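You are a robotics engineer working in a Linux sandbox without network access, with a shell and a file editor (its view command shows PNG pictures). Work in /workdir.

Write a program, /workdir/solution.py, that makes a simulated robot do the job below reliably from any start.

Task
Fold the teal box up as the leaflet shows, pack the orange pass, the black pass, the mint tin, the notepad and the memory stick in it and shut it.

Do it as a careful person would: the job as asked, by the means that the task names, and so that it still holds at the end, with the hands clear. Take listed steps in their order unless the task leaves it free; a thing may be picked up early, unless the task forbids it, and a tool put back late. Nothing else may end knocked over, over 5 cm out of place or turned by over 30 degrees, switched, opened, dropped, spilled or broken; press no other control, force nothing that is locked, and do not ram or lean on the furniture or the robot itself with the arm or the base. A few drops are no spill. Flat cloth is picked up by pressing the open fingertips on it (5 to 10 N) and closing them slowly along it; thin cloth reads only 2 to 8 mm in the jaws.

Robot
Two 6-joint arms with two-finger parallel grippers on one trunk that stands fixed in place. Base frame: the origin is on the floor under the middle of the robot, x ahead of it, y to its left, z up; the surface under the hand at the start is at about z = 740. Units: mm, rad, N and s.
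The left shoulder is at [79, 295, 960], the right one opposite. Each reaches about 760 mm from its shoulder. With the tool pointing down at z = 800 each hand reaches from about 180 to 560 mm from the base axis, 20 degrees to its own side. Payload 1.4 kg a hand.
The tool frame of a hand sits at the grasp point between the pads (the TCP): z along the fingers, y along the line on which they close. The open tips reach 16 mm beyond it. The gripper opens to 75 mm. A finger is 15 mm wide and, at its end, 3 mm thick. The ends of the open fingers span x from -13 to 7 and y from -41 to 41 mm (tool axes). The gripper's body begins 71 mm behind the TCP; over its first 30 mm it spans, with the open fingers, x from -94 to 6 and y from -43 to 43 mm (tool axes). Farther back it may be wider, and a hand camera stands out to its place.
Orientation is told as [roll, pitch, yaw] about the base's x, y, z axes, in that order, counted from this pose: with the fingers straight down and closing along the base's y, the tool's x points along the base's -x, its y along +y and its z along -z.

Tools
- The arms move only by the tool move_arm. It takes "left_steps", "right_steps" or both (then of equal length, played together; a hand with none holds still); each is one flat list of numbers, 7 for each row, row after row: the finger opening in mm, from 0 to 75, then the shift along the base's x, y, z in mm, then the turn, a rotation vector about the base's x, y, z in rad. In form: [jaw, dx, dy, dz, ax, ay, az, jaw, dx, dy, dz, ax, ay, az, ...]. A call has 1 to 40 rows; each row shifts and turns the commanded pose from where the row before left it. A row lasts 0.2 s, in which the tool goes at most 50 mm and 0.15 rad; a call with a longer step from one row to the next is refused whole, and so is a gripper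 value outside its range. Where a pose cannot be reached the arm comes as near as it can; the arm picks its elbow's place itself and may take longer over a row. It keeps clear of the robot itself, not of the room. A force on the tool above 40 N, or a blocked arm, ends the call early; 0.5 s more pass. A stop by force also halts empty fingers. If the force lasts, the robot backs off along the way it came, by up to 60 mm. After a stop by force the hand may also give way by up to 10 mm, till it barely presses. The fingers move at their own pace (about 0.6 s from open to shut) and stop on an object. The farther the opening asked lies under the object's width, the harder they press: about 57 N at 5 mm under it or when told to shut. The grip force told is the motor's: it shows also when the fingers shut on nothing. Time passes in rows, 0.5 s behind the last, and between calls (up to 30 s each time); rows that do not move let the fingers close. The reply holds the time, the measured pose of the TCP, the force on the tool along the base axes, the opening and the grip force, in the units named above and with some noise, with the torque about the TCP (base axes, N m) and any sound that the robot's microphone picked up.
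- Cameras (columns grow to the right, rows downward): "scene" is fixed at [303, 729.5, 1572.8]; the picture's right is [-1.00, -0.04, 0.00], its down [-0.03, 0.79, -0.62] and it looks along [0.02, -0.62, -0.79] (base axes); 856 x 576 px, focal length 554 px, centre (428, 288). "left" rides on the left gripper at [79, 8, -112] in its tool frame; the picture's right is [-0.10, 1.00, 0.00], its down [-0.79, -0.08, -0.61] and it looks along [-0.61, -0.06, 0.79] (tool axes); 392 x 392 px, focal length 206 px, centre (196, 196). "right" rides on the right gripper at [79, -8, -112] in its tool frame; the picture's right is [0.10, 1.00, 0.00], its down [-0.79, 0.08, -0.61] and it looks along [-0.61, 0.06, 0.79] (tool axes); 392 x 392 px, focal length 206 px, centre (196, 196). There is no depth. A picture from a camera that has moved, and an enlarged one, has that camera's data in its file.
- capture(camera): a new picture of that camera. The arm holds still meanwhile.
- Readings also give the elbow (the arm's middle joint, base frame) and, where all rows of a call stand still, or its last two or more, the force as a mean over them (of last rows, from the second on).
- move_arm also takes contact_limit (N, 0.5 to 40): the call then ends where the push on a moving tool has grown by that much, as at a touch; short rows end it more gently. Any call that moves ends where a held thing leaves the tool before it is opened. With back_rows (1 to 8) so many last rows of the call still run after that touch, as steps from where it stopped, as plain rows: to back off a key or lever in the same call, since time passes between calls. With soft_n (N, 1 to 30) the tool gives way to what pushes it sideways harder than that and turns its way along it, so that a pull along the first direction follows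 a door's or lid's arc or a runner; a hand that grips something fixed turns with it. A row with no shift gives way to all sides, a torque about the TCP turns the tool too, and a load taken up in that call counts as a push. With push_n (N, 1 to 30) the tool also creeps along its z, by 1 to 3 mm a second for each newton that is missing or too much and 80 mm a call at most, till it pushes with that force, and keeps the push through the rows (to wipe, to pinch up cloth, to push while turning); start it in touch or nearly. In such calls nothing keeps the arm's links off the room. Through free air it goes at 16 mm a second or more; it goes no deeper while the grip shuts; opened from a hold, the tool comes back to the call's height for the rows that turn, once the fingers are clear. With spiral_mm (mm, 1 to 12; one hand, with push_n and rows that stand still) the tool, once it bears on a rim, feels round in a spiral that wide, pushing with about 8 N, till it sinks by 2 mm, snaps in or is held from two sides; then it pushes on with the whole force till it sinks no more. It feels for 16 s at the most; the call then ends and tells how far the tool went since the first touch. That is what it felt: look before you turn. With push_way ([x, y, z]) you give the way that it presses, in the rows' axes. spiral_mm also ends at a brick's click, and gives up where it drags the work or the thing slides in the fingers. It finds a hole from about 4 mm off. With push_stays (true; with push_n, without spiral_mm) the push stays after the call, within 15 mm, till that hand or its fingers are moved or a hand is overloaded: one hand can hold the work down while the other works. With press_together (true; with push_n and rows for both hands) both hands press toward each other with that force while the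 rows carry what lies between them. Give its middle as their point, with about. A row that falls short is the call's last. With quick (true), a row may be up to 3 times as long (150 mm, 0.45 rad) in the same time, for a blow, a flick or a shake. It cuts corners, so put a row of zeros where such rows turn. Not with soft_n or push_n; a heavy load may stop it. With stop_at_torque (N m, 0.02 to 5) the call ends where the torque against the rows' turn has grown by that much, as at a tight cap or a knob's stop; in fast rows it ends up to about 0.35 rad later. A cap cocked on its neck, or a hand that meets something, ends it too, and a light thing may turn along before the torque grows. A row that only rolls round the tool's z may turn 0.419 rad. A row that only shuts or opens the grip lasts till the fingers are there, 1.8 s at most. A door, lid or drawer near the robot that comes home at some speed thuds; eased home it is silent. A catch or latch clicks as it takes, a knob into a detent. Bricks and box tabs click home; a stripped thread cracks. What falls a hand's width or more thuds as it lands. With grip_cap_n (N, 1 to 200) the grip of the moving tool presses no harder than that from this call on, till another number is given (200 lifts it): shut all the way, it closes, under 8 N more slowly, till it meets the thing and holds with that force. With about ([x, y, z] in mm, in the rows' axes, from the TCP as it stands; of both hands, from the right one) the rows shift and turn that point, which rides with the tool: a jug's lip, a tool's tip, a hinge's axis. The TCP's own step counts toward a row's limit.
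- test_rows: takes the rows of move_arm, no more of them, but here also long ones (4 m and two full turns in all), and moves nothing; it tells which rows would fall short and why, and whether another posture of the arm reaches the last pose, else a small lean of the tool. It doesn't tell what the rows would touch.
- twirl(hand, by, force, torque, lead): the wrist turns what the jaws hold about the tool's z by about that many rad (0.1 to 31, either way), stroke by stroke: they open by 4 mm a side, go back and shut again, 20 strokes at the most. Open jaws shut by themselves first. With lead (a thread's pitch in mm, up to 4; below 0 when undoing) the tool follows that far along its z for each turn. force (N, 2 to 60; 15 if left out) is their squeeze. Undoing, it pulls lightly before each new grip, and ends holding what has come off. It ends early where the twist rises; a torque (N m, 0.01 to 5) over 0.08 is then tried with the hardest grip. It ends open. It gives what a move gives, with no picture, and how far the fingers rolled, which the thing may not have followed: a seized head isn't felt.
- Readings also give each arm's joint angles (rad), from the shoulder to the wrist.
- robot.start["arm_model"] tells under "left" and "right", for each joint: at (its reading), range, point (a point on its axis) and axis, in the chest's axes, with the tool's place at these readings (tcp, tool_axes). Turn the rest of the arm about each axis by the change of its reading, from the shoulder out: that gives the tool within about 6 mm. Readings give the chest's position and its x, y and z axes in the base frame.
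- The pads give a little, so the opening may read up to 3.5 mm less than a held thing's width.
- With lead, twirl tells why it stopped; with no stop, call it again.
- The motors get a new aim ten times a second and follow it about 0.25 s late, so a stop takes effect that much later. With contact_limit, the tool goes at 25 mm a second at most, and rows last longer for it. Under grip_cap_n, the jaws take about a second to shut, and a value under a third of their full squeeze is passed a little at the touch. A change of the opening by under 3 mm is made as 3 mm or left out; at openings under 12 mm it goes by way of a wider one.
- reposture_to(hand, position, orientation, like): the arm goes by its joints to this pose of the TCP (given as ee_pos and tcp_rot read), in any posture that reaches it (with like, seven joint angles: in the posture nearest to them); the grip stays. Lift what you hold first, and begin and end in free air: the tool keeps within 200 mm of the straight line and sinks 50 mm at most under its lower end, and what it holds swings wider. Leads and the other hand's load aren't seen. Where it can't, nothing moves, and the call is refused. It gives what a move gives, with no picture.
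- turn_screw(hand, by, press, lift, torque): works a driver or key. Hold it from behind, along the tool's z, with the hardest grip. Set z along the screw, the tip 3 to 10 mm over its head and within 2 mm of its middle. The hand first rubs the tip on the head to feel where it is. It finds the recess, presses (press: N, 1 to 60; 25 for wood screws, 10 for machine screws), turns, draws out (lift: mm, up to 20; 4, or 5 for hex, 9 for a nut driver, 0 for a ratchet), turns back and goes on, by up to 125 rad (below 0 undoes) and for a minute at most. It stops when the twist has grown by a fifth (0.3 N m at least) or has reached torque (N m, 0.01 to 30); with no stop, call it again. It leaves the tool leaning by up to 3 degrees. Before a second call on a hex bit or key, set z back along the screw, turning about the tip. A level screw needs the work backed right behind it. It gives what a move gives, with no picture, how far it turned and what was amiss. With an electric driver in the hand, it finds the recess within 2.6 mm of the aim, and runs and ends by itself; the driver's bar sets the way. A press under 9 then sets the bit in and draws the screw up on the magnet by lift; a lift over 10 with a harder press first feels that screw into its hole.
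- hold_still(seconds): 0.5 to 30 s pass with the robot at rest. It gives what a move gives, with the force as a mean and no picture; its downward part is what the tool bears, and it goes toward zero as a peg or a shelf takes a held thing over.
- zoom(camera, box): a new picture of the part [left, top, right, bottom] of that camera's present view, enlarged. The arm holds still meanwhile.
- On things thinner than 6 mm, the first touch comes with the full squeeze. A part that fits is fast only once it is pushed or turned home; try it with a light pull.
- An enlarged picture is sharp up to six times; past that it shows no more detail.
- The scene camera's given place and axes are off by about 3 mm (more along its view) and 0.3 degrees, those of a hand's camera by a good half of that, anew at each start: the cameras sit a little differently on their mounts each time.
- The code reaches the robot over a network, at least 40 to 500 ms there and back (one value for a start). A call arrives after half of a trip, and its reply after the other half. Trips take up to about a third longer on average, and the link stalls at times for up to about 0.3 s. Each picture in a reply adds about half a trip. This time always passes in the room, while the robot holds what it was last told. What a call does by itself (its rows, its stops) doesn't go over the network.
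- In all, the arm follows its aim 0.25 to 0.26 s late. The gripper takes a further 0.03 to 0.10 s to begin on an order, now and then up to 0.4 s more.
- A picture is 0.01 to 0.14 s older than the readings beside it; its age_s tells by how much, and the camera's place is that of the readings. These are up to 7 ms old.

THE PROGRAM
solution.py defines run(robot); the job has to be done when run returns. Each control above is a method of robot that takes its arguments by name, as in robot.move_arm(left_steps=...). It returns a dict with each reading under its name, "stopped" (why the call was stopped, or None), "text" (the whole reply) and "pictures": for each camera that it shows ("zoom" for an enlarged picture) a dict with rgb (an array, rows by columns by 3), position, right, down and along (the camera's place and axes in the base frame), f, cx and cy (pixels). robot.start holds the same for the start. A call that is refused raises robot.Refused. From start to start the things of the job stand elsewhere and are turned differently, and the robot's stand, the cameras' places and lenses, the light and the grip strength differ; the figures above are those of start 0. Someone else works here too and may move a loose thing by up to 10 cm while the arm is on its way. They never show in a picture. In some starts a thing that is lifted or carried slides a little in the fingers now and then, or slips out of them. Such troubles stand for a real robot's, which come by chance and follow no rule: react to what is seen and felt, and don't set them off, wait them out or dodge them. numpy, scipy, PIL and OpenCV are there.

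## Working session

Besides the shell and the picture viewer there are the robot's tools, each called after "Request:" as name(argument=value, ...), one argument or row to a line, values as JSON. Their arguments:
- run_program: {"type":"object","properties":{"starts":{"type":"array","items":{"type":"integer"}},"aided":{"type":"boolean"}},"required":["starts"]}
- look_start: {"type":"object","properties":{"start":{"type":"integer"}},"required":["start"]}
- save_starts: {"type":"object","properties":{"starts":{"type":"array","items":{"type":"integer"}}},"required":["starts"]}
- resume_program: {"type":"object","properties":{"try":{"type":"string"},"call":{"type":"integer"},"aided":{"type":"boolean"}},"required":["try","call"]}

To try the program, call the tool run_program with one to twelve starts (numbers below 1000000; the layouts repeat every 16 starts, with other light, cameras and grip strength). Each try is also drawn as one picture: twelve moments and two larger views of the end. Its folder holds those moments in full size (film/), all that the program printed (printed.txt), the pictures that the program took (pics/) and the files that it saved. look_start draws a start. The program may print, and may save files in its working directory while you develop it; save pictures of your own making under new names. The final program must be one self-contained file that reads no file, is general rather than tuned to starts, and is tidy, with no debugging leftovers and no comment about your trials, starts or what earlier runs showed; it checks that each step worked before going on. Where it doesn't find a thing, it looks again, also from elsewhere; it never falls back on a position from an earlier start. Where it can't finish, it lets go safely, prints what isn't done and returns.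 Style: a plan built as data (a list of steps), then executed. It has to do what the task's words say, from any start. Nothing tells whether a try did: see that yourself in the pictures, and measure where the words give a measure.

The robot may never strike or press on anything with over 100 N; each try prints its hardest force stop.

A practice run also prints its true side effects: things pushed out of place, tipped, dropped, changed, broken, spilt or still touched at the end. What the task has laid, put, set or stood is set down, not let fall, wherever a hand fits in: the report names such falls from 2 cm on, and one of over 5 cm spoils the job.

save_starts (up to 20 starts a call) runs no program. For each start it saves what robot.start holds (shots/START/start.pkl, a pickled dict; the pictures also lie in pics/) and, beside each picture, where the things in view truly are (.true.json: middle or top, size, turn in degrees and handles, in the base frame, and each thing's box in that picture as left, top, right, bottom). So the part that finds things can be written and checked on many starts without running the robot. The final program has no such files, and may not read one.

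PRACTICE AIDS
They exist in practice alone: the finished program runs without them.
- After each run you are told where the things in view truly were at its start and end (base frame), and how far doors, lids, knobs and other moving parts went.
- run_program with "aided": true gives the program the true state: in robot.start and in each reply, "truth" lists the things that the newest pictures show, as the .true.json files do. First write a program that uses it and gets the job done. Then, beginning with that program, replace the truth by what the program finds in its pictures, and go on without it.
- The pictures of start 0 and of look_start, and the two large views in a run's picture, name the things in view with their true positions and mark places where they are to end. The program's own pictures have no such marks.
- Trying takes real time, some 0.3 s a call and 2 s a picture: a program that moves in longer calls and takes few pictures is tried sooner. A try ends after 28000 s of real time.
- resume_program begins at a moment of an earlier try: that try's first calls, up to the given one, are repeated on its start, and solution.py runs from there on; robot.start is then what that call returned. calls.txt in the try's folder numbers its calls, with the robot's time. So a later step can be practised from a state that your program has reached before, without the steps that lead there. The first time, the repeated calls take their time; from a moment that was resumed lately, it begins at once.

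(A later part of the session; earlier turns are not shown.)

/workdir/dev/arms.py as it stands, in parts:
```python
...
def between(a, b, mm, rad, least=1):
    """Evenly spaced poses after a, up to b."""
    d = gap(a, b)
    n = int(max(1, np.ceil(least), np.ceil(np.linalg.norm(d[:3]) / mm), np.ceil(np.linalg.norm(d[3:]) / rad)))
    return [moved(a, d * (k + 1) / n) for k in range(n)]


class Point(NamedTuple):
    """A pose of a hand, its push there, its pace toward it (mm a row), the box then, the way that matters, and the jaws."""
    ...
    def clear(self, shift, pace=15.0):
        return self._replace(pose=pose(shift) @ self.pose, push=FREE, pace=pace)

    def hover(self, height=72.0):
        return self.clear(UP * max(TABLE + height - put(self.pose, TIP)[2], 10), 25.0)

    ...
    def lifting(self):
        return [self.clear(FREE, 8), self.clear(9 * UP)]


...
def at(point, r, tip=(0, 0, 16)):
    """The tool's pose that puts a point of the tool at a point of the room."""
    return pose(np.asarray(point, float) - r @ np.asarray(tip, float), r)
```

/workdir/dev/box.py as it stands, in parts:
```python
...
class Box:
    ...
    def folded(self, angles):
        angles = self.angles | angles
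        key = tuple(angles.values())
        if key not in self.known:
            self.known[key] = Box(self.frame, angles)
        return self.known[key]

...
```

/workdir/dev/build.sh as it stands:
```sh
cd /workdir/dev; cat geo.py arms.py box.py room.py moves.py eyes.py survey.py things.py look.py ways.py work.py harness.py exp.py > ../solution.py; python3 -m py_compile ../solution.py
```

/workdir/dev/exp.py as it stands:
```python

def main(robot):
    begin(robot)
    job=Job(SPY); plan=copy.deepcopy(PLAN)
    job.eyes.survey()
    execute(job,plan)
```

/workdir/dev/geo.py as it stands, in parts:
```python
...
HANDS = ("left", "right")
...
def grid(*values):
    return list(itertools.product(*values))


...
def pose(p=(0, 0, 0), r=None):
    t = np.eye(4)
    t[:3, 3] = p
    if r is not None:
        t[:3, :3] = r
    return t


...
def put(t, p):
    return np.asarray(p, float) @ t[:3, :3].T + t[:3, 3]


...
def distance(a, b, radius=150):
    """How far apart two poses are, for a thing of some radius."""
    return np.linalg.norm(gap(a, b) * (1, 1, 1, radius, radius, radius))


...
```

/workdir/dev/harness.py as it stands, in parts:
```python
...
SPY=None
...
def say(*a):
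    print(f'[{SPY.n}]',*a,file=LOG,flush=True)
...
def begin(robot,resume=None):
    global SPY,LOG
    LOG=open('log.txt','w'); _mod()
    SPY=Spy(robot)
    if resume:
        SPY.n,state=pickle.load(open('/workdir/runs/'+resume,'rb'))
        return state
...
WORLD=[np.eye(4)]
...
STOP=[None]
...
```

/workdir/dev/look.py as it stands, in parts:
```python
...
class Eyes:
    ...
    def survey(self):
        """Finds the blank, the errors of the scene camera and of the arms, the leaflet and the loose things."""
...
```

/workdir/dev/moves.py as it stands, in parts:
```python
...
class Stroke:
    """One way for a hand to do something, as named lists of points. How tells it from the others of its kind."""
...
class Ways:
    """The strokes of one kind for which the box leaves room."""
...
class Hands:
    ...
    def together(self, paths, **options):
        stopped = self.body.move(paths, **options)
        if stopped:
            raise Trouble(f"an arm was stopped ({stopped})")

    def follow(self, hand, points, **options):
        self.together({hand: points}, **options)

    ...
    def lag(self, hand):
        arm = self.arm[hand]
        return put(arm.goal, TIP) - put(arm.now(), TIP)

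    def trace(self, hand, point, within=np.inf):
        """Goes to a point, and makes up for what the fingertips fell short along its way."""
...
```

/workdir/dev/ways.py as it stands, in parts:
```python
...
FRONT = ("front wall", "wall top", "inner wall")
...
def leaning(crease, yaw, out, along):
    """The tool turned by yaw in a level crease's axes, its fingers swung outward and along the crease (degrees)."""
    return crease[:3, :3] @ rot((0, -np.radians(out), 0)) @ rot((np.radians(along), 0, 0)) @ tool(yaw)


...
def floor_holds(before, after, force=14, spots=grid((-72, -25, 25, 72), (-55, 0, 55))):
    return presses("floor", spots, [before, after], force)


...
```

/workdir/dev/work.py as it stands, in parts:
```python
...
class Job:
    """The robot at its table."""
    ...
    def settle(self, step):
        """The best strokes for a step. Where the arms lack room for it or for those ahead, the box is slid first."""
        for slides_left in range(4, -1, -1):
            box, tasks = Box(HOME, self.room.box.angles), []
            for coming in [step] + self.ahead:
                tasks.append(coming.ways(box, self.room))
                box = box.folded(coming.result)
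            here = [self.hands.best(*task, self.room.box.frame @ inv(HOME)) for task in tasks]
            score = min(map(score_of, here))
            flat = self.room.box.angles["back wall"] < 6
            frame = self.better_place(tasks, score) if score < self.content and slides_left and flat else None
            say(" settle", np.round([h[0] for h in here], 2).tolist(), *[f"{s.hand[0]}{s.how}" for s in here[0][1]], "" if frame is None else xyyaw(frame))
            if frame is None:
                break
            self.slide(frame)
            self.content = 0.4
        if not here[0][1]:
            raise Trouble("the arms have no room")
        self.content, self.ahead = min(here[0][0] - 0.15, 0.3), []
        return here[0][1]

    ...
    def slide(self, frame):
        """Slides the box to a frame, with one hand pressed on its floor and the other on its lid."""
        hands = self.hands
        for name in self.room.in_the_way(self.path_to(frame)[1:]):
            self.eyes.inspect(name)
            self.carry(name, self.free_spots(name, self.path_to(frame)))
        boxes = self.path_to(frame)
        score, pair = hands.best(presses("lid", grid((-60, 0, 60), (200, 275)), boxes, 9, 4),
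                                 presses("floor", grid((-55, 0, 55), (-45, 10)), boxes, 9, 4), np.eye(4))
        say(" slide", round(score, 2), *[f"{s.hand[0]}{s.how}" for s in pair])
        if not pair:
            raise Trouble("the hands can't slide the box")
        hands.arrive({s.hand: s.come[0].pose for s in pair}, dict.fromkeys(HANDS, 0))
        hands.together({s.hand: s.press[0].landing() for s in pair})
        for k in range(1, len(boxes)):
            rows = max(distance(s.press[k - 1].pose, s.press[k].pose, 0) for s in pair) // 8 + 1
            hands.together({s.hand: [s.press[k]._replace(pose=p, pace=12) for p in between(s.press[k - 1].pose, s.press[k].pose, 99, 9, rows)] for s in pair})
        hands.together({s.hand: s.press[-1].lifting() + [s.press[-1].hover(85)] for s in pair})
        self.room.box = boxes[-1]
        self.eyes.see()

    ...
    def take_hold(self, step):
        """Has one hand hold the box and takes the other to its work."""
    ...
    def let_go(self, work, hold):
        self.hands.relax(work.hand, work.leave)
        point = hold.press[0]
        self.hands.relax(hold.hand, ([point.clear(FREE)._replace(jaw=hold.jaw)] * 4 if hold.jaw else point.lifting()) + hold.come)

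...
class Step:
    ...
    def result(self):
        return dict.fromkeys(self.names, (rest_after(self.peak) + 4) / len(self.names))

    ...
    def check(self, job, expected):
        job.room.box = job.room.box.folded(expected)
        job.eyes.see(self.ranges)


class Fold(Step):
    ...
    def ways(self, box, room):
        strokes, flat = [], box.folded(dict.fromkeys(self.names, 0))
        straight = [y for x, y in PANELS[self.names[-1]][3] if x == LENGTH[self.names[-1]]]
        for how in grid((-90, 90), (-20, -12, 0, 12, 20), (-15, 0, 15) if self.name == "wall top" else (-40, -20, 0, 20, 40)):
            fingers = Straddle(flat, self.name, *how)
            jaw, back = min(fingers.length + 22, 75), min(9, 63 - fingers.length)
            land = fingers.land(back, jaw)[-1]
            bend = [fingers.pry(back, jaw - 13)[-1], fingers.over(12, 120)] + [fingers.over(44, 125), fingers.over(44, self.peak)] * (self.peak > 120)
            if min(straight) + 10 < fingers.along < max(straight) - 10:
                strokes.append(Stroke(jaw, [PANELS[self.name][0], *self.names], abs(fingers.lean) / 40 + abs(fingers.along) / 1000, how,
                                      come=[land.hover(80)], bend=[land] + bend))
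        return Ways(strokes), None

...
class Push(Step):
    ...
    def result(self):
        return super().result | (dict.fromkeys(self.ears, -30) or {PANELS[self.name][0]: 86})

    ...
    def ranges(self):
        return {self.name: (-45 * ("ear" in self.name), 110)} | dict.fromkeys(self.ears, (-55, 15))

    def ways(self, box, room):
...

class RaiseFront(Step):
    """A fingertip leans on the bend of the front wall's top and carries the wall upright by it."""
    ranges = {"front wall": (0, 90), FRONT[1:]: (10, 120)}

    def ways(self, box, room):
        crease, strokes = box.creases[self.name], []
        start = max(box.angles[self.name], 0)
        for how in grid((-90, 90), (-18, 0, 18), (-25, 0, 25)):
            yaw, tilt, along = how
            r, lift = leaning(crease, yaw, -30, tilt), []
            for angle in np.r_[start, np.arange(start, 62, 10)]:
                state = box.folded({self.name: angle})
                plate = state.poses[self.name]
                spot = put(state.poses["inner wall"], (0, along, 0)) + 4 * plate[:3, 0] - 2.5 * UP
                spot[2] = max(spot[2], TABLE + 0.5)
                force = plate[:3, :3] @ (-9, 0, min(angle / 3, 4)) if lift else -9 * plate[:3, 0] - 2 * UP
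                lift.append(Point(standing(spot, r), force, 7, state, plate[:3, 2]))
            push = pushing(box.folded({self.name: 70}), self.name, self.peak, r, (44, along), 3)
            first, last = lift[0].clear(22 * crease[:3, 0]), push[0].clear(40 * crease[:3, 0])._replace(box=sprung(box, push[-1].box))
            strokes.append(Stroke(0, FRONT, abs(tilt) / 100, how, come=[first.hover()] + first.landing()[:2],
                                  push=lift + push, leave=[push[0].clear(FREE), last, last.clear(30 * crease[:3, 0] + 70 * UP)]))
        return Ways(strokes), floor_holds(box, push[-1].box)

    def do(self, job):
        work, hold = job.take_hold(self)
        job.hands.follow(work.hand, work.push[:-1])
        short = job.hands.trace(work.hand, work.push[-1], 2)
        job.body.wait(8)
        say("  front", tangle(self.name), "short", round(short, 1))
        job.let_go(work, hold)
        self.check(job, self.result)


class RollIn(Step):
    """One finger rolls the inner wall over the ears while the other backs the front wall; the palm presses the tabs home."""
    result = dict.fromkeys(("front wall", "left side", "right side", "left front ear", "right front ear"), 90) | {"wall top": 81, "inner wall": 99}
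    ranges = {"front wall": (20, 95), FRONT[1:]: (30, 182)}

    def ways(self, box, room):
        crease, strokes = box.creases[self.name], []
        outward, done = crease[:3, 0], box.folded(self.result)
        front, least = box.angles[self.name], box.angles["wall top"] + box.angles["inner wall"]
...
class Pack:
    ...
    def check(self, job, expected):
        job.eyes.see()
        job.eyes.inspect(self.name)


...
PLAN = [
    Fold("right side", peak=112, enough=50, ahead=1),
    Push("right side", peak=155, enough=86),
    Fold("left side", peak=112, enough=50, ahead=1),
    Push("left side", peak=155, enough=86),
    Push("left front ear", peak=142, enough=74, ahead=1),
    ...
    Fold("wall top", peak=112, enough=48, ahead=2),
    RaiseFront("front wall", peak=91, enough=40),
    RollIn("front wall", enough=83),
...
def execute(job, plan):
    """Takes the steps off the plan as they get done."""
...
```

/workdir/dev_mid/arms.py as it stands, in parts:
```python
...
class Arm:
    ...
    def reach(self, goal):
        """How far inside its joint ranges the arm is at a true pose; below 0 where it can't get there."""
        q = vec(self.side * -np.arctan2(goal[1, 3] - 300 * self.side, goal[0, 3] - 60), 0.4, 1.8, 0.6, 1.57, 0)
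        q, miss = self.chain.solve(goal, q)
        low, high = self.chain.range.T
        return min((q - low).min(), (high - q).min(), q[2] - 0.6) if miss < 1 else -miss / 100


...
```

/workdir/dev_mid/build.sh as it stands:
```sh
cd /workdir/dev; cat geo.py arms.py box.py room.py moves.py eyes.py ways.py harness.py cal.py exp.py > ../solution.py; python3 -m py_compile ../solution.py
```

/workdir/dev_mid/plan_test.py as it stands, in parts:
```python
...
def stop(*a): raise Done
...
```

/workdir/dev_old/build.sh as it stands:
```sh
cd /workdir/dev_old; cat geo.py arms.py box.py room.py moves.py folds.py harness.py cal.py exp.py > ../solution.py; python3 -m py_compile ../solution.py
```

```bash
cd /workdir/runs; cut -c1-200 074_start0/log.txt
```

```text
[0] route 0.17
[48]   spot ora s 0.74 266,-389,52 e-5,6 z748
[48]   spot bla s 0.76 449,-414,1 e-1,10 z748
[48]   spot not s 0.88 405,469,-66 e0,-1 z749
[49]   spot min l 0.82 299,348,-4 e0,1 z749
[61]   spot mem l 0.73 386,345,-78 e1,2 z749
[61] survey edge 206 lea[648.  12. -12.] ora[ 266. -389.   52.] bla[ 449. -414.    1.] not[405. 469. -66.] min[299. 348.  -4.] mem[386. 345. -78.]
[61] STEP 0 Fold right side t 92 cpu 8
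[61]  settle [0.56, 0.87] r(-90, 0, -40) 
[65]  see rs 203/204 366,-134,-2 e0,0,0 r0,1,0
[67]   lift 62 57.6 50.0 G 0.1
[71]  see rs 202/203 365,-133,-3 e0,0,0 r0,0,-1 Rs12~2(12)
[71]  settle [0.58] r(-90, 0, -40) 
[76]   lift 63 59.8 57.6 52.2 50.8 45.0 G 5.3
[80]  see rs 201/203 363,-133,-3 e0,0,0 r0,1,-1 Rs28~1(28)
[80]  settle [0.7] r(-90, 0, -20) 
[85]   lift 60 55.8 45.0 17.6 10.4 G 0.0
[89]  see rs 178/197 365,-133,-3 e0,0,0 r0,1,0 Rs58~1(58)
[89] STEP 1 Push right side t 154 cpu 12
[89]  settle [0.84] r(-90, 0, 0, -45) l(-25, 55, 225, 18, 0) 
[94]  see lrs 304/316 365,-132,-3 e0,0,0 l-1,0,0 r0,1,-1
[101]   push 155 159.8 short 0.1 trim [-1.  0. -2.]
[106]  see lrs 318/383 365,-132,-3 e0,0,0 l-2,-1,0 r0,1,1 Rs95~0(95) Rf-39~1(-41) Rb-42~1(-42)
[106] STEP 2 Fold left side t 192 cpu 14
[106]  settle [-0.84, -1.0] r(-90, 12, -20) [ 395. -150.   10.]
[108]   spot ora r 0.87 273,-394,-129 e1,1 z748
[108]  slide 1.0 l(-60, 200, 0, 0, 0) r(-55, -45, 0, 0, 0)
[117]  see lrs 356/398 384,-151,4 e0,1,0 l0,1,0 r0,0,1
[117]  settle [0.33, 0.61] r(-90, 0, 40) [ 395. -150.   10.]
[117]  slide 1.0 l(-60, 200, 0, 0, 0) r(-55, -45, 0, 0, 0)
[126]  see lrs 372/422 388,-153,6 e0,1,0 l1,1,-1 r0,0,1
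[126]  settle [0.59, 0.61] r(90, 0, 40) 
[130]  see rs 207/237 389,-154,6 e0,0,0 r0,-1,0
[132]   lift 62 56.2 49.7 G 0.0
[136]  see rs 213/241 390,-154,7 e0,0,0 r0,-1,0 Ls11~2(12)
[136]  settle [0.7] r(90, 0, 40) 
[141]   lift 63 57.2 55.4 47.9 47.2 42.1 G 3.5
[145]  see rs 213/232 389,-154,6 e0,0,0 r0,-1,0 Ls32~1(32)
[145]  settle [0.65] r(90, 0, 40) 
[148]   lift 58 51.1 19.1 13.0 G 0.0
[152]  see rs 203/238 389,-154,6 e0,0,0 r0,-1,1 Ls56~1(56)
[152] STEP 3 Push left side t 287 cpu 23
[152]  settle [0.57] r(90, -10, 0, 45) l(25, 55, 315, 34, 270) 
[157]  see lrs 259/280 389,-154,6 e0,0,0 l-1,1,0 r0,0,0
[165]   push 155 160.3 short -4.5 trim [ 2.  0. -5.]
[170]  see lrs 288/342 390,-155,7 e0,0,0 l0,1,0 r-1,1,1 Ls95~0(96) Lf-41~1(-43) Lb-42~1(-43)
[170] STEP 4 Push left front ear t 326 cpu 25
[170]  settle [0.8, -0.02] r(315, 18, 135) l(90, 32, -70) [ 435. -150.    0.]
[172]   spot bla r 0.92 453,-424,164 e3,1 z748
[172]  carry black pass 1.0 right 21 lean 0.0 [ 420. -440.  160.]
[175]   spot bla r 0.91 452,-424,164 e2,0 z748
[177]   grip 20.5 [1. 1. 1.]
[183]   spot bla r 0.91 421,-444,161 e2,1 z748
[183]  slide 1.0 l(-60, 200, 0, 0, 0) r(-55, -45, 0, 0, 0)
[192]  see lrs 400/459 431,-147,4 e1,0,0 l0,0,-1 r-1,0,0
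[192]  settle [0.8, 0.66] r(270, 18, 90) l(90, 32, -70) 
[197]  see lrs 345/412 431,-147,4 e1,0,0 l-1,1,0 r-1,0,0
[203]   push 142 140.9 short -1.7 trim [ 2. -2.  0.]
[208]  see lrs 321/392 428,-146,4 e0,0,0 l-2,0,1 r0,0,0 Lf83~1(84) Lb-44~3(-21)!
[208] STEP 5 Push left back ear t 411 cpu 31
[208]  settle [0.62] l(45, 18, 270) r(-90, -32, 50) 
[213]  see lrs 337/429 429,-145,4 e1,1,0 l-2,0,1 r-1,1,1 Lb-44~3(-21)!
[219]   push 158 156.2 short -1.7 trim [3. 2. 0.]
[224]  see lrs 352/435 427,-146,4 e0,0,0 l0,1,-1 r-1,0,1 Lb93~1(93)
[224] STEP 6 Push right front ear t 456 cpu 33
[224]  settle [-1.0, -1.0] [335. -90.  10.]
[224]  slide 1.0 l(0, 200, 0, 0, 0) r(-55, -45, 45, 0, 0)
[234]  see lrs 337/408 354,-107,7 e1,0,0 l1,0,-1 r-1,0,0
[234]  settle [0.8, 0.65] r(315, 18, 45) l(-90, -32, 70) 
[239]  see lrs 233/302 353,-107,7 e0,0,0 l1,2,0 r0,-2,-1 T5~2(0)
[245]   push 142 152.9 short -1.3 trim [-1. -1.  0.]
[250]  see lrs 241/306 347,-107,7 e-1,0,0 l3,2,1 r0,0,0 Rf91~2(91) Rb-44~3(-21)!
[250] STEP 7 Push right back ear t 518 cpu 40
[250]  settle [0.65] l(45, 28, 315) r(90, 32, -50) 
[255]  see lrs 259/344 349,-106,7 e1,1,0 l-1,0,0 r0,0,1
[255]  settle [0.65] l(45, 28, 315) r(90, 32, -50) 
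[263]   push 158 166.4 short -1.6 trim [-2.  1.  0.]
[268]  see lrs 244/332 344,-107,7 e-2,0,0 l0,2,-1 r5,0,1 Rb98~1(100)
[268] STEP 8 Fold wall top t 561 cpu 42
[268]  settle [0.85, 1.0, 0.46] r(90, 20, -15) [ 335. -120.    0.]
[268]  slide 1.0 l(0, 200, 0, 0, 0) r(0, -45, 0, 0, 0)
[277]  see lrs 305/345 346,-111,6 e1,1,0 l1,0,-1 r0,0,1
[277]  settle [0.92, 1.0, 0.5] r(90, 12, -15) 
[281]  see rs 189/213 345,-112,6 e0,-1,0 r0,0,0
[283]   lift 63 60.5 53.3 G 0.1
[287]  see rs 180/214 345,-115,6 e0,0,0 r1,-1,0 T3~3(0)
[287]  settle [0.95] r(90, 12, -15) 
[290]   lift 63 60.5 55.1 G 5.4
[294]  see rs 180/213 346,-121,6 e0,-1,0 r1,0,0 T5~3(3)
[294]  settle [0.96] r(90, 12, -15) 
[301]   lift 63 61.9 56.9 56.2 55.8 55.8 51.8 G 14.4
[305]  see rs 181/212 346,-124,6 e0,-1,0 r0,0,0 T12~3(10)
[305]  settle [0.95] r(90, 12, -15) 
[310] LEFT 14 14
[315]   lift 63 59.4 55.4 53.6 44.3 42.8 36.0 G 1.2
[319]  see rs 172/205 346,-125,6 e0,-1,0 r1,0,0 T36~2(34)
[319]  settle [0.95] r(90, 12, -15) 
[323]   lift 60 61.2 52.2 18.0 12.6 G 4.2
[327]  see rs 153/206 347,-130,7 e0,-1,0 r0,-1,0 T63~2(62)
[327] STEP 9 RaiseFront front wall t 684 cpu 50
[327]  settle [1.0] r(90, 0, -25) l(-25, 55, 45, 0, 0) 
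[332]  see lrs 328/431 347,-128,7 e0,2,0 l0,0,0 r1,-3,1
[337]   front -0.0 short -6.8
[342]  see lrs 351/450 347,-129,7 e0,1,0 l0,0,0 r0,-1,1 F0~2(0) T42~2(44)
[342]  settle [1.0] r(90, 0, -25) l(-25, 55, 45, 0, 0) 
[348]   front -0.0 short -6.1
[353]  see lrs 351/447 347,-129,7 e0,1,0 l0,0,-1 r0,0,1 F0~2(0) T38~3(40)
[353]  settle [1.0] r(90, 0, -25) l(-25, 55, 45, 0, 0) 
[359]   front -0.0 short -7.4
[364]  see lrs 348/440 347,-129,7 e0,1,0 l0,0,-1 r0,-1,1 F1~2(0) T35~3(38)
[364]  settle [1.0] r(90, 0, -25) l(-25, 55, 45, 0, 0) 
[370]   front -0.0 short -6.5
[375]  see lrs 341/431 347,-129,7 e0,1,0 l-1,-1,-1 r1,0,1 F1~2(0) T33~4(36)
[378]  see lrsr 402/526 347,-129,7 e0,0,0 l-1,-1,-1 r0,0,1 r0,1,0 F0~2(0) T34~2(36)
  File "solution.py", line 2101, in run
    main(robot)
    ~~~~^^^^^^^
  File "solution.py", line 2147, in main
    execute(job,plan)
    ~~~~~~~^^^^^^^^^^
  File "solution.py", line 2038, in execute
    raise Trouble(f"the {step.name} doesn't stay as it should")
solmod.Trouble: the front wall doesn't stay as it should
[378] END cpu 57 clock None
```

```bash
cd /workdir/runs && cut -c1-200 074_start1/log.txt | grep -v "^\[[0-9]*\]  see" ; cat /tmp/d1.txt | tail -2
```

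```text
[48]   spot ora s 0.77 359,-343,148 e1,-1 z748
[48]   spot bla s 0.85 553,-268,22 e-1,-2 z748
[48]   spot min s 0.87 297,429,-64 e1,0 z749
[48]   spot not s 0.84 417,424,-85 e-1,-1 z749
[48]   spot mem s 0.8 638,374,-114 e-1,0 z749
[48] survey edge 242 lea[620.  99.  -9.] ora[ 359. -343.  148.] bla[ 553. -268.   22.] min[297. 429. -64.] not[417. 424. -85.] mem[ 638.  374. -114.]
[48] STEP 0 Fold right side t 83 cpu 8
[48]  settle [-1.0, 0.57] [335. -60. -10.]
[48]  slide 1.0 l(-60, 200, 0, 0, 0) r(0, -45, 0, 0, 0)
[58]  settle [0.66, 0.77] r(90, 12, -40) 
[64]   lift 62 60.7 54.8 G 4.0
[68]  settle [0.66] r(90, 12, -40) 
[74]   lift 63 61.4 59.7 54.5 45.9 43.2 35.6 G 0.1
[78]  settle [0.66] r(90, 12, -40) 
[82]   lift 54 52.1 17.5 10.9 G 2.5
[88] STEP 1 Push right side t 182 cpu 15
[88]  settle [0.77] r(90, 0, 18, -45) l(-72, 55, 45, 18, 270) 
[100]   push 155 160.4 short -0.5 trim [-2.  0. -5.]
[105] STEP 2 Fold left side t 225 cpu 18
[105]  settle [-1.0, -1.0] [395.  30.  20.]
[105]  slide 1.0 l(0, 200, 0, 0, 0) r(-55, -45, 315, 0, 0)
[115]  settle [0.54, 0.19] l(90, 0, 0) [395.  30.  20.]
[117]   spot not l 0.93 420,425,-90 e2,0 z749
[117]  carry notepad 0.9 left 38 lean 12.0 [527. 440. -92.]
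[120]   spot not l 0.91 418,423,-89 e1,-2 z749
[122]   grip 37.6 [ 2. -1.  2.]
[123] LEFT 7 11
[126] TROUBLE the notepad slipped out
[134]  settle [0.5, 0.17] l(90, 0, 0) [395.  30.  20.]
[136]   spot not l 0.93 422,425,-88 e3,0 z749
[136]  carry notepad 0.94 left 38 lean 0.0 [527. 440. -90.]
[136] route 0.19
[139]   spot not l 0.92 420,422,-87 e1,-3 z749
[141]   grip 37.6 [2. 1. 2.]
[147]   spot not l 0.93 526,442,-93 e1,-1 z749
[147]  slide 1.0 l(0, 200, 0, 0, 0) r(-55, -45, 0, 0, 0)
[156]  settle [0.88, 0.33] l(90, 0, 0) [395.  30.  20.]
[156]  slide 1.0 l(0, 200, 0, 0, 0) r(-55, -45, 0, 0, 0)
[165]  settle [0.92, 0.46] l(90, 0, -20) 
[171]   lift 61 59.1 52.8 G 3.2
[175]  settle [0.93] l(90, 0, 0) 
[181]   lift 63 61.1 55.4 45.5 43.2 35.6 G 0.0
[185]  settle [0.86] l(90, 0, 0) 
[189]   lift 54 54.5 15.8 9.6 G 5.2
[193] STEP 3 Push left side t 426 cpu 37
[193]  settle [0.2] r(-120, 0, -18, 45) l(-25, 55, 0, 34, 270) [395.  30.  20.]
[193]  slide 1.0 l(0, 200, 0, 0, 0) r(-55, -45, 0, 0, 0)
[202]  settle [0.27] r(90, 10, -18, 45) l(-25, 55, 0, 0, 0) [395.  30.  20.]
[202]  slide 1.0 l(0, 200, 0, 0, 0) r(-55, -45, 0, 0, 0)
[211]  settle [0.32] r(-120, 10, -18, 45) l(72, 55, 225, 18, 270) [395.  30.  20.]
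[211]  slide 1.0 l(0, 200, 0, 0, 0) r(-55, -45, 0, 0, 0)
[220]  settle [0.37] r(-120, 10, -18, 45) l(-25, 55, 0, 34, 270) [395.  30.  20.]
[220]  slide 1.0 l(0, 200, 0, 0, 0) r(-55, -45, 0, 0, 0)
[229]  settle [0.4] r(-120, 10, -18, 45) l(-25, 55, 0, 34, 270) 
[241]   push 155 160.8 short -0.9 trim [ 4.  1. -7.]
[246] STEP 4 Push left front ear t 540 cpu 58
[246]  settle [0.75, -1.0] r(315, 18, 135) l(90, 32, -50) [415.  30. -10.]
[246]  slide 1.0 l(0, 200, 0, 0, 0) r(-55, -45, 0, 0, 0)
[256]  settle [0.8, 0.62] r(315, 18, 135) l(90, 32, -70) 
[267]   push 142 140.6 short -1.2 trim [ 1. -1.  0.]
[272] STEP 5 Push left back ear t 610 cpu 65
[272]  settle [0.62] l(45, 18, 225) r(-90, -32, 50) 
[283]   push 158 155.7 short -2.4 trim [3. 2. 0.]
[288] STEP 6 Push right front ear t 663 cpu 67
[288]  settle [0.49, -1.0] r(315, 28, 0) l(-90, -32, 70) [375.   0.   0.]
[288]  slide 1.0 l(-60, 200, 0, 0, 0) r(-55, -45, 0, 0, 0)
[297]  settle [0.67, 0.47] r(315, 28, 45) l(-90, -32, 50) 
[308]   push 142 150.6 short -1.4 trim [-1. -1.  0.]
[313] STEP 7 Push right back ear t 728 cpu 72
[313]  settle [0.65] l(45, 28, 315) r(90, 32, -50) 
[324]   push 158 165.4 short -0.5 trim [-2.  1.  0.]
[329] STEP 8 Fold wall top t 777 cpu 74
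[329]  settle [0.93, 1.0, -1.0] r(90, 12, -15) [335. -30.   0.]
[329]  slide 1.0 l(0, 200, 0, 0, 0) r(0, -45, 0, 0, 0)
[338]  settle [0.88, 1.0, 0.51] r(90, 12, -15) 
[344]   lift 63 63.4 57.4 G 7.2
[348]  settle [0.96] r(90, 12, -15) 
[355]   lift 63 61.7 59.1 59.1 58.4 57.8 51.8 G 4.6
[359]  settle [0.98] r(90, 12, -15) 
[366]   lift 63 61.7 58.7 55.8 46.2 25.7 19.1 G 0.1
[370] STEP 9 RaiseFront front wall t 881 cpu 82
[370]  settle [1.0] r(90, 0, -25) l(-25, 55, 45, 0, 0) 
[380]   front -0.0 short -6.7
[391]  settle [1.0] r(90, 0, -25) l(-72, 0, 45, 0, 0) 
[401]   front -0.0 short -5.5
[412]  settle [1.0] r(90, 0, -25) l(-72, 0, 45, 0, 0) 
[422]   front -0.0 short -7.0
[427]  settle [1.0] r(90, 0, -25) l(-72, 0, 45, 0, 0) 
[433]   front -0.0 short -6.3
  File "solution.py", line 2101, in run
    main(robot)
    ~~~~^^^^^^^
  File "solution.py", line 2147, in main
    execute(job,plan)
    ~~~~~~~^^^^^^^^^^
  File "solution.py", line 2038, in execute
    raise Trouble(f"the {step.name} doesn't stay as it should")
solmod.Trouble: the front wall doesn't stay as it should
[438] END cpu 95 clock None
7 [375,-150,-10:100] Rs96 Rs88 [415,-150,-20:100] Ls91 Ls80 [435,-150,-20:100] Lf70 Lb75 [335,-60,0:96] Rf80 Rb65 T57 F100 F65 Rw100 [375,-60,-10:100] Lw100 Fl100 B96 ora100 bla92 min100 not92 mem76 Lid92 28s
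8 Rs68 Rs77 [435,-180,0:100] Ls100 Ls92 Lf80 Lb75 [335,-150,0:100] Rf78 Rb65 T66 F100 F65 Rw98 [395,-90,0:100] Lw100 Fl100 [375,-60,-10:100] B96 ora100 bla19 min95 not92 mem-100 mem-100 mem-100 Lid92 19s
```

```bash
cd /workdir && grep -n -A32 "def raise_front" dev_old/*.py | cut -d- -f3- | cut -c1-220 | head -80; grep -h -B1 -A6 -i "raise_front\|front" runs/061*/log.txt runs/055*/log.txt | cut -c1-200 | head -30; grep -A1 "slide" runs/074_start1/log.txt | grep see | cut -c1-100
```

```text
dev_old/folds.py:212:def raise_front(hands, peak):
    """Leans a fingertip on the front wall's top, carries it up, and pushes it upright."""
    box = hands.room.box
    crease, strokes = box.creases["front wall"], []
    start = max(box.angles["front wall"], 0)
    for yaw, tilt, along in grid((-90, 90), (-18, 0, 18), (-25, 0, 25)):
        r = leaning(crease, yaw, -30, tilt)
        lift = [carrying(box.folded({"front wall": angle}), "front wall", "inner wall", r, along, 9) for angle in np.r_[start, np.arange(start, 45, 10)]]
        push = pushing(box.folded({"front wall": 55}), "front wall", peak, r, (42, along), 4)
        first, last = lift[0].clear(32 * crease[:3, 0]), push[0].clear(28 * crease[:3, 0])._replace(box=sprung(box, push[-1].box))
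        strokes.append(Stroke(None, 0, CHAINS["front wall"], abs(tilt) / 100, come=[first.hover(), first.clear(8 * UP), first.clear(FREE, 3)],
                              push=lift + push, leave=[push[1].clear(FREE), last, last.clear(30 * crease[:3, 0] + 70 * UP)]))
        strokes[-1].tag = (yaw, tilt, along)
    work, hold = hands.choose(for_both(strokes), floor_holds(hands, [box, push[-1].box]))
    take_hold(hands, work, hold)
    for p in work.push[:-1]:
        hands.follow(work.hand, [p]); report(hands, "front wall", work.hand)
    hands.trace(work.hand, work.push[-1], 2)
    hands.body.take(hands.body.robot.hold_still(seconds=8))
    report(hands, "front wall", work.hand)
    let_go(hands, work, hold)


def roll_over(hands):
    """Rolls the inner wall over the ears with one finger while the other backs the front wall, and pinches it home."""
    box = hands.room.box
    crease, strokes = box.creases["front wall"], []
    outward = crease[:3, 0]
    front, bend = box.angles["front wall"], box.angles["wall top"] + box.angles["inner wall"]
    # the front wall's angle, the bend of its top, the spot on the inner wall, the tool's lean, the other finger's gap
    steps = [(front, bend, 22, 25, 70), ((front + 80) / 2, (bend + 80) / 2, 22, 25, 70), (80, 80, 22, 25, 70), (80, 100, 22, 25, 45),
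             (87, 100, 22, 22, 4), (89, 118, 28, 15, 2), (90, 135, 33, 8, 2), (90, 148, 40, 2, 1), (90, 153, 46, 0, 0)]
    for yaw, along in grid((-90, 90), (45,)):
[58]  see lrs 324/329 351,-49,-9 e0,0,0 l0,0,0 r0,0,0
[115]  see lrs 299/320 384,5,8 e0,0,0 l1,0,-1 r-1,1,0
[156]  see lrs 277/304 391,16,12 e0,0,0 l1,0,0 r-1,1,1
[165]  see lrs 276/310 392,18,13 e0,0,0 l0,0,0 r-1,1,1
[202]  see lrs 249/298 386,19,14 e0,0,0 l0,0,0 r-1,1,0
[211]  see lrs 247/303 387,20,14 e0,0,0 l0,0,0 r-1,1,0
[220]  see lrs 240/298 388,22,15 e0,0,0 l0,0,0 r-1,0,0
[229]  see lrs 249/305 388,23,15 e0,0,0 l0,0,0 r0,0,0
[256]  see lrs 337/368 416,34,2 e1,0,0 l1,0,-2 r0,0,0
[297]  see lrs 358/423 386,10,2 e1,0,0 l0,0,-1 r0,0,0
[338]  see lrs 268/379 349,-21,2 e0,0,0 l0,2,0 r0,-1,0
```

```bash
cd /workdir && grep -n -A16 "def carrying" dev_old/*.py | cut -d- -f3- | cut -c1-220 | head -40; for r in 044 053 054 055; do echo $r; grep -h "front wall\|F[0-9]" runs/$r*/log.txt | cut -c1-170 | head -14; done
```

```text
dev_old/folds.py:203:def carrying(state, name, corner, r, along, thrust):
    """The point at which a fingertip, leaning on the crease of a corner, carries a panel by friction."""
    plate = state.poses[name]
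    spot = put(state.poses[corner], (0, along, 0)) + 4 * plate[:3, 0] - 2.5 * UP
    spot[2] = max(spot[2], TABLE + 0.5)
    return Point(standing(spot, r), plate[:3, 2] * moment(state.folded({name: 0}), name, state.angles[name]) / LENGTH[name]
                 - thrust * plate[:3, 0], 7, state)


def raise_front(hands, peak):
    """Leans a fingertip on the front wall's top, carries it up, and pushes it upright."""
    box = hands.room.box
    crease, strokes = box.creases["front wall"], []
    start = max(box.angles["front wall"], 0)
    for yaw, tilt, along in grid((-90, 90), (-18, 0, 18), (-25, 0, 25)):
        r = leaning(crease, yaw, -30, tilt)
        lift = [carrying(box.folded({"front wall": angle}), "front wall", "inner wall", r, along, 9) for angle in np.r_[start, np.arange(start, 45, 10)]]
044
[216] TRUTH box [413.0, -100.0, 742.0] y-3 t0 Ls95 Lf-40 Rb-26 F0 T0 B-0 Lid0 Rw85 Fl87
[231] TRUTH box [410.0, -99.0, 742.0] y-2 t0 Ls85 Lf84 Rf-22 Lb-40 F0 T0 I-0 B0 Lw87
[246] TRUTH box [406.0, -100.0, 742.0] y-3 t0 Ls85 Lf81 Lb83 Rb-26 F0 T0 I0 B-0 Lid0 Lw87
[254] TRUTH box [346.0, -105.0, 742.0] y0 t0 Ls85 Lf81 F0 T0 B-0 Lid0 Lw87 Rw85 Fl87
[269] TRUTH box [342.0, -105.0, 742.0] y0 t0 Rs84 Lf81 Rf85 Rb-26 F0 T-0 I-0 B0 Rw85
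[287] TRUTH box [337.0, -107.0, 742.0] y0 t0 Rs84 Lf81 Rf85 Lb82 Rb84 F0 T-0 I-0 B-0 Lid0 Rw85
[295] TRUTH box [372.0, -99.0, 742.0] y0 t0 Ls85 Lf81 Rf85 Rb84 F0 B-0 Lid0 Rw85 Fl86
[332] TRUTH box [375.0, -98.0, 742.0] y1 t0 Ls85 Rs85 Lf84 Lb82 Rb84 F48 T38 I29 B-0
[354] TRUTH box [376.0, -112.0, 793.0] y0 t18 Ls90 Rs90 Lf90 Rf90 Lb82 Rb84 F89 T95 I57
[376] TRUTH box [376.0, -104.0, 741.0] y0 t0 Ls91 Lf88 Rf88 Lb82 Rb84 F52 T56 I35 B2
053
[216] TRUTH box [418.0, -99.0, 742.0] y-3 t0 Ls95 Lf-40 Rb-26 F0 T0 B-0 Lid0 Rw85 Fl87
[246] TRUTH box [411.0, -100.0, 742.0] y-3 t0 Ls85 Lf82 Lb91 F0 T0 I-0 B-0 Lid0 Lw87
[254] TRUTH box [343.0, -105.0, 742.0] y0 t0 Ls85 Lf82 F0 T0 B-0 Lid0 Lw87 Rw85 Fl87
[269] TRUTH box [339.0, -105.0, 742.0] y0 t0 Rs84 Lf82 Rf85 Rb-26 F0 T-0 I-0 B0 Rw85
[286] TRUTH box [335.0, -106.0, 742.0] y0 t0 Rs85 Rf84 Lb91 Rb90 F0 T-0 B0 Lid-0 Rw85
[294] TRUTH box [380.0, -98.0, 742.0] y0 t0 Ls85 Lf82 Rf84 Rb90 F0 B-0 Lid0 Rw85 Fl86
[331] TRUTH box [383.0, -107.0, 742.0] y2 t0 Ls85 Rs85 Lf85 Lb91 Rb89 F4 T25 I24 B0
[360] TRUTH box [383.0, -92.0, 742.0] y1 t0 Rs85 Lf84 Rf84 Lb91 Rb89 F6 T42 I33 B-0
[367] TRUTH box [383.0, -92.0, 742.0] y1 t0 Rs85 Lf84 Rf84 Lb91 Rb89 F6 T42 I33 B-0
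[374] TRUTH box [383.0, -92.0, 742.0] y1 t0 Rs85 Lf84 Rf84 Lb91 Rb89 F6 T42 I33 B-0
054
[341] TRUTH box [383.0, -95.0, 742.0] y1 t0 Ls85 Rs84 Lf85 Lb91 Rb89 F43 T31 I33 B-0
[367] TRUTH box [384.0, -96.0, 742.0] y1 t0 Rs89 Lf86 Rf86 Lb91 Rb89 F52 T39 I65 B-0
055
```

```bash
cd /workdir && head -30 runs/054*/log.txt | cut -c1-170; cat dev/calls.py; cd dev; python calls.py 074_start0 333 340 | cut -c1-250
```

```text
[317] choose 0.92 right [ 90   0 -25] 1.00 left [-26.  62. -45.  18. -70.] 1.00
[324] F=3.1 T=36.3 I=35.1 tip [ -28. -149.    6.] lag [ 3. -5. -2.] trim 0.0 F [-0. -7.  1.]
[325] F=3.1 T=36.3 I=35.1 tip [ -28. -149.    6.] lag [ 3. -5. -2.] trim 0.0 F [ 1. -8. -0.]
[326] F=10.4 T=36.3 I=34.4 tip [ -28. -147.   14.] lag [ 3. -6.  1.] trim 0.0 F [-0. -6. -2.]
[327] F=13.8 T=36.3 I=34.3 tip [ -28. -146.   21.] lag [ 3. -4.  5.] trim 0.0 F [ 0. -5. -4.]
[328] F=17.7 T=36.3 I=34.3 tip [ -28. -144.   28.] lag [ 3. -1.  7.] trim 0.0 F [ 0. -6. -3.]
[329] F=26.8 T=36.3 I=34.3 tip [ -29. -139.   35.] lag [4. 1. 9.] trim 0.0 F [ 0. -8. -0.]
[330] F=20.8 T=36.3 I=33.9 tip [ -27. -141.   25.] lag [ 2. 18.  8.] trim 0.0 F [ 0. -5.  1.]
[331] F=29.1 T=37.4 I=33.9 tip [ -27. -133.   32.] lag [ 2. 19.  6.] trim 0.0 F [ 1. -6. -2.]
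[332] F=36.2 T=37.9 I=33.9 tip [ -25. -125.   38.] lag [ 0. 19.  4.] trim 0.0 F [ 2. -8. -0.]
[333] F=44.0 T=38.8 I=33.7 tip [ -24. -116.   44.] lag [-1. 17.  1.] trim 0.0 F [-2. -9.  1.]
[336] F=82.8 T=36.8 I=32.9 tip [-26. -80.  59.] lag [  1. -13. -14.] trim 8.0 F [-0. -4.  5.]
[341] TRUTH box [383.0, -95.0, 742.0] y1 t0 Ls85 Rs84 Lf85 Lb91 Rb89 F43 T31 I33 B-0
[341] CHECKPOINT 341
[341] choose 0.59 right [ 90   0 -20] 0.82 left [26. 62. 90. 34. 25.] 0.71
[348] F=42.8 T=30.9 I=32.7 tip [ -22. -149.   55.] lag [2. 1. 2.] trim 0.0 F [ 2. -1. -1.] w 38.9 [None, 84.5, 84.6, 84.5] 
[349] F=60.5 T=33.4 I=33.1 tip [ -21. -139.   57.] lag [ 1.  3. -1.] trim 0.0 F [ 2. -2. -1.] w 67.0 [None, 84.5, 85.1, 84.8] 
[350] F=77.4 T=39.5 I=37.9 tip [ -21. -116.   53.] lag [ 1.  3. -1.] trim 0.0 F [-0. -2.  2.] w 74.9 [None, 84.5, 87.8, 87.7] 
[351] F=77.9 T=55.2 I=51.3 tip [ -23. -108.   44.] lag [3. 1. 1.] trim 0.0 F [ 0. -1.  6.] w 69.1 [None, 84.6, 87.9, 87.8] 
[352] F=86.5 T=51.9 I=49.6 tip [-22. -86.  50.] lag [2. 3. 2.] trim 0.0 F [ 1. -0.  0.] w 45.4 [None, 85.1, 89.1, 89.1] 
[353] F=90.7 T=58.4 I=55.8 tip [-22. -77.  43.] lag [ 2. -1. -0.] trim 0.0 F [-1. -1.  4.] w 36.4 [None, 85.5, 94.5, 94.6] 
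[354] F=90.6 T=59.8 I=63.4 tip [-22. -76.  39.] lag [ 2. -2. -7.] trim 0.0 F [-3. -1.  6.] w 33.5 [None, 85.9, 94.2, 94.1] 
[355] F=90.5 T=68.7 I=71.2 tip [-21. -78.  31.] lag [ 1. -1. -8.] trim 0.0 F [-4. -3.  6.] w 31.0 [None, 87.3, 93.1, 93.1] 
[356] F=89.6 T=75.2 I=73.9 tip [-21. -78.  21.] lag [ 1.  0. -5.] trim 0.0 F [-1. -1.  5.] w 30.6 [None, 88.1, 91.0, 91.1] 
[357] F=90.0 T=69.1 I=111.0 tip [-20. -88.  17.] lag [ 0. -0. -6.] trim 0.0 F [-1. -0.  5.] w 8.6 [None, 88.7, 89.6, 89.6] 
[358] F=90.0 T=69.1 I=111.0 tip [-22. -88.  19.] lag [ 2. -0. -7.] trim 0.0 F [-1. -0. 16.] w 8.6 [None, 88.7, 89.6, 89.6] 
[359] F=90.0 T=69.1 I=111.0 tip [-22. -88.  20.] lag [ 2. -0. -9.] trim 0.0 F [-2. -0. 25.] w 8.6 [None, 88.7, 89.6, 89.6] 
[360] F=90.0 T=69.1 I=110.9 tip [-26. -90.  18.] lag [ 6.  2. -6.] trim 0.0 F [-1. -0. 30.] w 8.6 [None, 88.7, 89.6, 89.6] 
[361] F=90.0 T=69.5 I=110.5 tip [-27. -89.  18.] lag [ 7.  1. -6.] trim 0.0 F [-2. -2. 35.] w 8.6 [None, 88.7, 89.6, 89.6] 
[367] TRUTH box [384.0, -96.0, 742.0] y1 t0 Rs89 Lf86 Rf86 Lb91 Rb89 F52 T39 I65 B-0
import sys,pickle,glob,numpy as np
from geo import *
np.set_printoptions(precision=1,suppress=True,linewidth=200)
d=glob.glob(f'/workdir/runs/{sys.argv[1]}*')[0]
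a,b=(int(sys.argv[2]),int(sys.argv[3])) if len(sys.argv)>3 else (0,9999)
for n,name,kw,r in pickle.load(open(d+'/calls.pkl','rb')):
    if not a<=n<=b or name in('capture','zoom'): continue
    s=f"{n} t{r.get('clock')}"
    for h in HANDS:
        if h+'_steps' in kw:
            R=np.array(kw[h+'_steps']).reshape(-1,7)
            s+=f" {h[0].upper()}x{len(R)} d{R[:,1:4].sum(0)} ->{np.array(r[h+'_ee_pos'])} F{np.array(r[h+'_contact_force'])} w{r[h+'_grip_width']} q{np.round(np.degrees(r[h+'_joint angles']))[Chain.USED].astype(int)}"
    extra=[l for l in r['text'].split('\n') if not l.startswith(('left_','right_','clock','chest')) and 'joints allow' not in l]
    print(s,*extra)
333 t695.8 Lx13 d[ -20.    41.5 -115.2] ->[310.5 -70.7 758.8] F[-1.7  3.  16.2] w0.0 q[ 50  50  85  45  90 100]
334 t698.2 Rx9 d[ -5.1   9.  -71.4] ->[ 338.1 -294.8  764.4] F[-1.3 -1.8  4. ] w0.0 q[-11  43 107  47  62 -26]
335 t703.6 Rx23 d[-6.6 75.7 45.9] ->[ 330.8 -224.6  798.3] F[ 2. -1. -1.] w0.0 q[  1  33 113  43  61 -13]
336 t704.6 Rx2 d[-1.3  8.7  1.3] ->[ 329.3 -215.9  800.7] F[-1.  -0.7  0. ] w0.0 q[  2  32 114  43  60 -12]
337 t713.2
338 t716.0 Rx11 d[ 14.3 -95.   67.4] ->[ 342.3 -306.9  867.5] F[ 2.6 -1.4 -1.4] w0.0 q[-12  29 100  66  64 -28]
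339 t718.3 Lx8 d[ 22.1 -37.2 121.5] ->[313.4 -71.1 827.8] F[-0.6  2.4 -1.3] w0.0 q[ 50  43  80  57  89 100]
```

```bash
cd /workdir/dev; python calls.py 074_start1 108 112 | sed 's/ w[0-9.]* q\[[^]]*\]//g' | cut -c1-250; echo; python calls.py 074_start1 196 199 | sed 's/ w[0-9.]* q\[[^]]*\]//g'| cut -c1-250; grep "^\[10[0-5]\]\|^\[193\]" ../runs/074_start1/log.txt | cut -c1-150
```

```text
108 t242.2 Lx10 d[-12.3   2.5 -89.8] ->[381.1 149.6 758.6] F[-1.3  1.  11.6] Rx10 d[ -9.8 -13.  -87.1] ->[292.  -94.3 758.8] F[ 1.5  0.  11.9]
109 t244.1 Lx5 d[-35.   43.2   6.2] ->[372.  171.5 758.6] F[ 3.8 -4.7  9. ] Rx5 d[48.5 34.3  6.3] ->[306.7 -82.9 759.7] F[-4.7 -3.4  9.1]
110 t245.8 Lx4 d[-20.   21.7   2.1] ->[357.8 194.1 758.6] F[ 4.5 -2.6  8.8] Rx4 d[19.6 20.4 -2.1] ->[323.9 -66.6 760.5] F[-5.4 -4.6  8.6]
111 t247.8 Lx5 d[-19.3  19.3   1.7] ->[340.  218.1 758.2] F[ 4.3 -2.6 10.1] Rx5 d[19.8 24.3 -2.8] ->[345.1 -45.6 761. ] F[-4.1 -5.2  7.8]
112 t250.2 Lx7 d[ 31.  -19.   97.2] ->[326.8 218.5 841. ] F[ 0.2  0.  -1.6] Rx7 d[-10.4  -9.  104.8] ->[358.4 -37.6 843.4] F[-1.  -0.1 -0.6]

196 t442.5 Lx10 d[ -9.1   3.1 -85.5] ->[337.4 212.7 758.3] F[ 1.7  1.2 13.1] Rx10 d[ -7.9 -12.2 -92.1] ->[335.  -44.6 760.2] F[-4.4 -2.6 10.6]
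197 t443.8 Lx2 d[-31.7  15.3   4.2] ->[334.9 215.3 758.6] F[ 3.9 -2.5 10.9] Rx2 d[38.2 17.1  5.2] ->[338.7 -45.  761.2] F[-4.9 -1.5  6. ]
198 t445.2 Lx2 d[-7.7  2.5  0.5] ->[332.  218.  758.3] F[ 4.6 -0.9 10.9] Rx2 d[10.7  4.5 -0.8] ->[345.1 -42.7 761.6] F[-5.7 -2.8  8.6]
199 t447.5 Lx7 d[ 37.3 -15.   96.7] ->[327.3 220.3 841.2] F[ 3.2 -0.7 -1.1] Rx7 d[-17.8  -4.7 107.1] ->[358.2 -36.1 843.2] F[-4.2 -3.4 -1. ]
[100]   push 155 160.4 short -0.5 trim [-2.  0. -5.]
[105]  see lrs 351/375 355,-51,-8 e0,0,0 l0,0,0 r1,-1,2 Rs96~0(96) Rf-46~1(-44) Rb-44~1(-44)
[105] STEP 2 Fold left side t 225 cpu 18
[105]  settle [-1.0, -1.0] [395.  30.  20.]
[105]  slide 1.0 l(0, 200, 0, 0, 0) r(-55, -45, 315, 0, 0)
[193]  see ls 212/239 382,16,12 e0,1,0 l0,-1,1 Ls60~1(61)
[193] STEP 3 Push left side t 426 cpu 37
[193]  settle [0.2] r(-120, 0, -18, 45) l(-25, 55, 0, 34, 270) [395.  30.  20.]
[193]  slide 1.0 l(0, 200, 0, 0, 0) r(-55, -45, 0, 0, 0)
```

```bash
cd /workdir/dev && python - <<'E'
s=open('work.py').read()
old=s[s.index("        for k in range(1, len(boxes)):\n            rows"):s.index("        self.room.box = boxes[-1]")]
new='''        for k in [*range(1, len(boxes)), -1, -1, -1]:
            ends = {s.hand: (hands.arm[s.hand].goal, s.press[k].pose) for s in pair}
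            rows = max(distance(*poses, 0) for poses in ends.values()) // 8 + 1
            if k > 0 or max(np.hypot(*hands.lag(hand)[:2]) for hand in HANDS) > 4:
                for hand, arm in hands.arm.items():
                    arm.trim[:2] += np.clip(0.8 * hands.lag(hand)[:2], -10, 10)
                hands.together({s.hand: [s.press[k]._replace(pose=p, pace=12) for p in between(*ends[s.hand], 99, 9, rows)] for s in pair})
        for arm in hands.arm.values():
            arm.trim = np.zeros(6)
        hands.together({s.hand: [s.press[-1]._replace(push=s.press[0].push)] * 2 + s.press[-1].lifting() + [s.press[-1].hover(85)] for s in pair})
'''
s=s.replace(old,new)
s=s.replace("            self.content = 0.4\n","            self.content = 0.08 * slides_left\n")
s=s.replace('(-15, 0, 15) if self.name == "wall top"','(-26, -13, 0, 13, 26) if self.name == "wall top"')
s=s.replace('''        return {self.name: (-45 * ("ear" in self.name), 110)} | dict.fromkeys(self.ears, (-55, 15))
''','''        bent_back = self.ears or [self.name.replace("front", "back")]
        return dict.fromkeys(bent_back, (-55, 15)) | {self.name: (-45 * ("ear" in self.name), 110)}
''')
old=s[s.index("class RaiseFront"):s.index("class RollIn")]
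new='''class RaiseFront(Step):
    """One hand takes the inner wall and draws the front wall up by it."""
    ranges = {"front wall": (0, 90), FRONT[1:]: (10, 120)}

    def ways(self, box, room):
        crease, strokes = box.creases[self.name], []
        front, slope = box.angles[self.name], sum(box.angles[name] for name in FRONT)
        for how in grid((-90, 90), (-18, 0, 18), (-25, 0, 25), (105, 115, 125)):
            yaw, tilt, along, last = how

            def point(front, slope, pull, jaw):
                state = box.folded({self.name: front} | dict.fromkeys(FRONT[1:], (slope - front) / 2))
                grip = at(put(state.poses["inner wall"], (34, along, 0)), leaning(crease, yaw, slope - 90, tilt))
                return Point(grip, state.poses[self.name][:3, :3] @ (pull / 2, 0, pull), 6, state, state.poses[self.name][:3, 2], jaw)
            first, end = point(front, slope, 0, 26), point(self.result[self.name], 90, 0, 26)
            lift = [point(angle, np.interp(angle, (0, self.peak), (90, last)), 4, 1) for angle in np.linspace(front, self.peak, 6)[1:]]
            above = first.clear(-45 * first.pose[:3, 2])
            strokes.append(Stroke(26, FRONT, abs(tilt) / 100 + (125 - last) / 150, how, come=[above.hover(), above], reach=[first],
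                                  lift=lift, leave=[end._replace(jaw=1)] + [end] * 4 + [end.hover(115)]))
        return Ways(strokes), floor_holds(box, lift[-1].box, 20)

    def do(self, job):
        work, hold = job.take_hold(self)
        job.hands.follow(work.hand, work.reach + [work.reach[0]._replace(jaw=1)] * 5 + work.lift[:-1], grip_cap_n=20)
        short = job.hands.trace(work.hand, work.lift[-1], 2)
        say("  front", *map(tangle, FRONT), "short", round(short, 1), job.hands.arm[work.hand].width)
        job.let_go(work, hold)
        self.check(job, self.result)


'''
s=s.replace(old,new).replace('RaiseFront("front wall", peak=91, enough=40)','RaiseFront("front wall", peak=80, enough=25)')
open('work.py','w').write(s)
open('exp.py','w').write('''
RESUME=None
def main(robot):
    if RESUME:
        job,_,WORLD[0]=begin(robot,f"{RESUME[0]}/ck_{RESUME[1]}.pkl"); job.body.robot=SPY; plan=copy.deepcopy(PLAN)[RESUME[1]:]
    else:
        begin(robot); job=Job(SPY); plan=copy.deepcopy(PLAN); job.eyes.survey()
    execute(job,plan)
''')
open('res.py','w').write('''import sys,re,os,glob
# python res.py [RUN K] [stop=K]
a=[x for x in sys.argv[1:] if '=' not in x]; stop=[x[5:] for x in sys.argv[1:] if '=' in x]
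s=open('/workdir/dev/exp.py').read()
s=re.sub(r'RESUME=.*',f"RESUME={(a[0],int(a[1])) if a else None}; STOP[0]={stop[0] if stop else None}",s,count=1)
open('/workdir/dev/exp.py','w').write(s); os.system('sh /workdir/dev/build.sh')
if a: os.system(f"grep 'STEP {a[1]} ' /workdir/runs/{a[0]}/log.txt")
''')
E
python res.py 074_start0 9
```

```text
[327] STEP 9 RaiseFront front wall t 684 cpu 50
```

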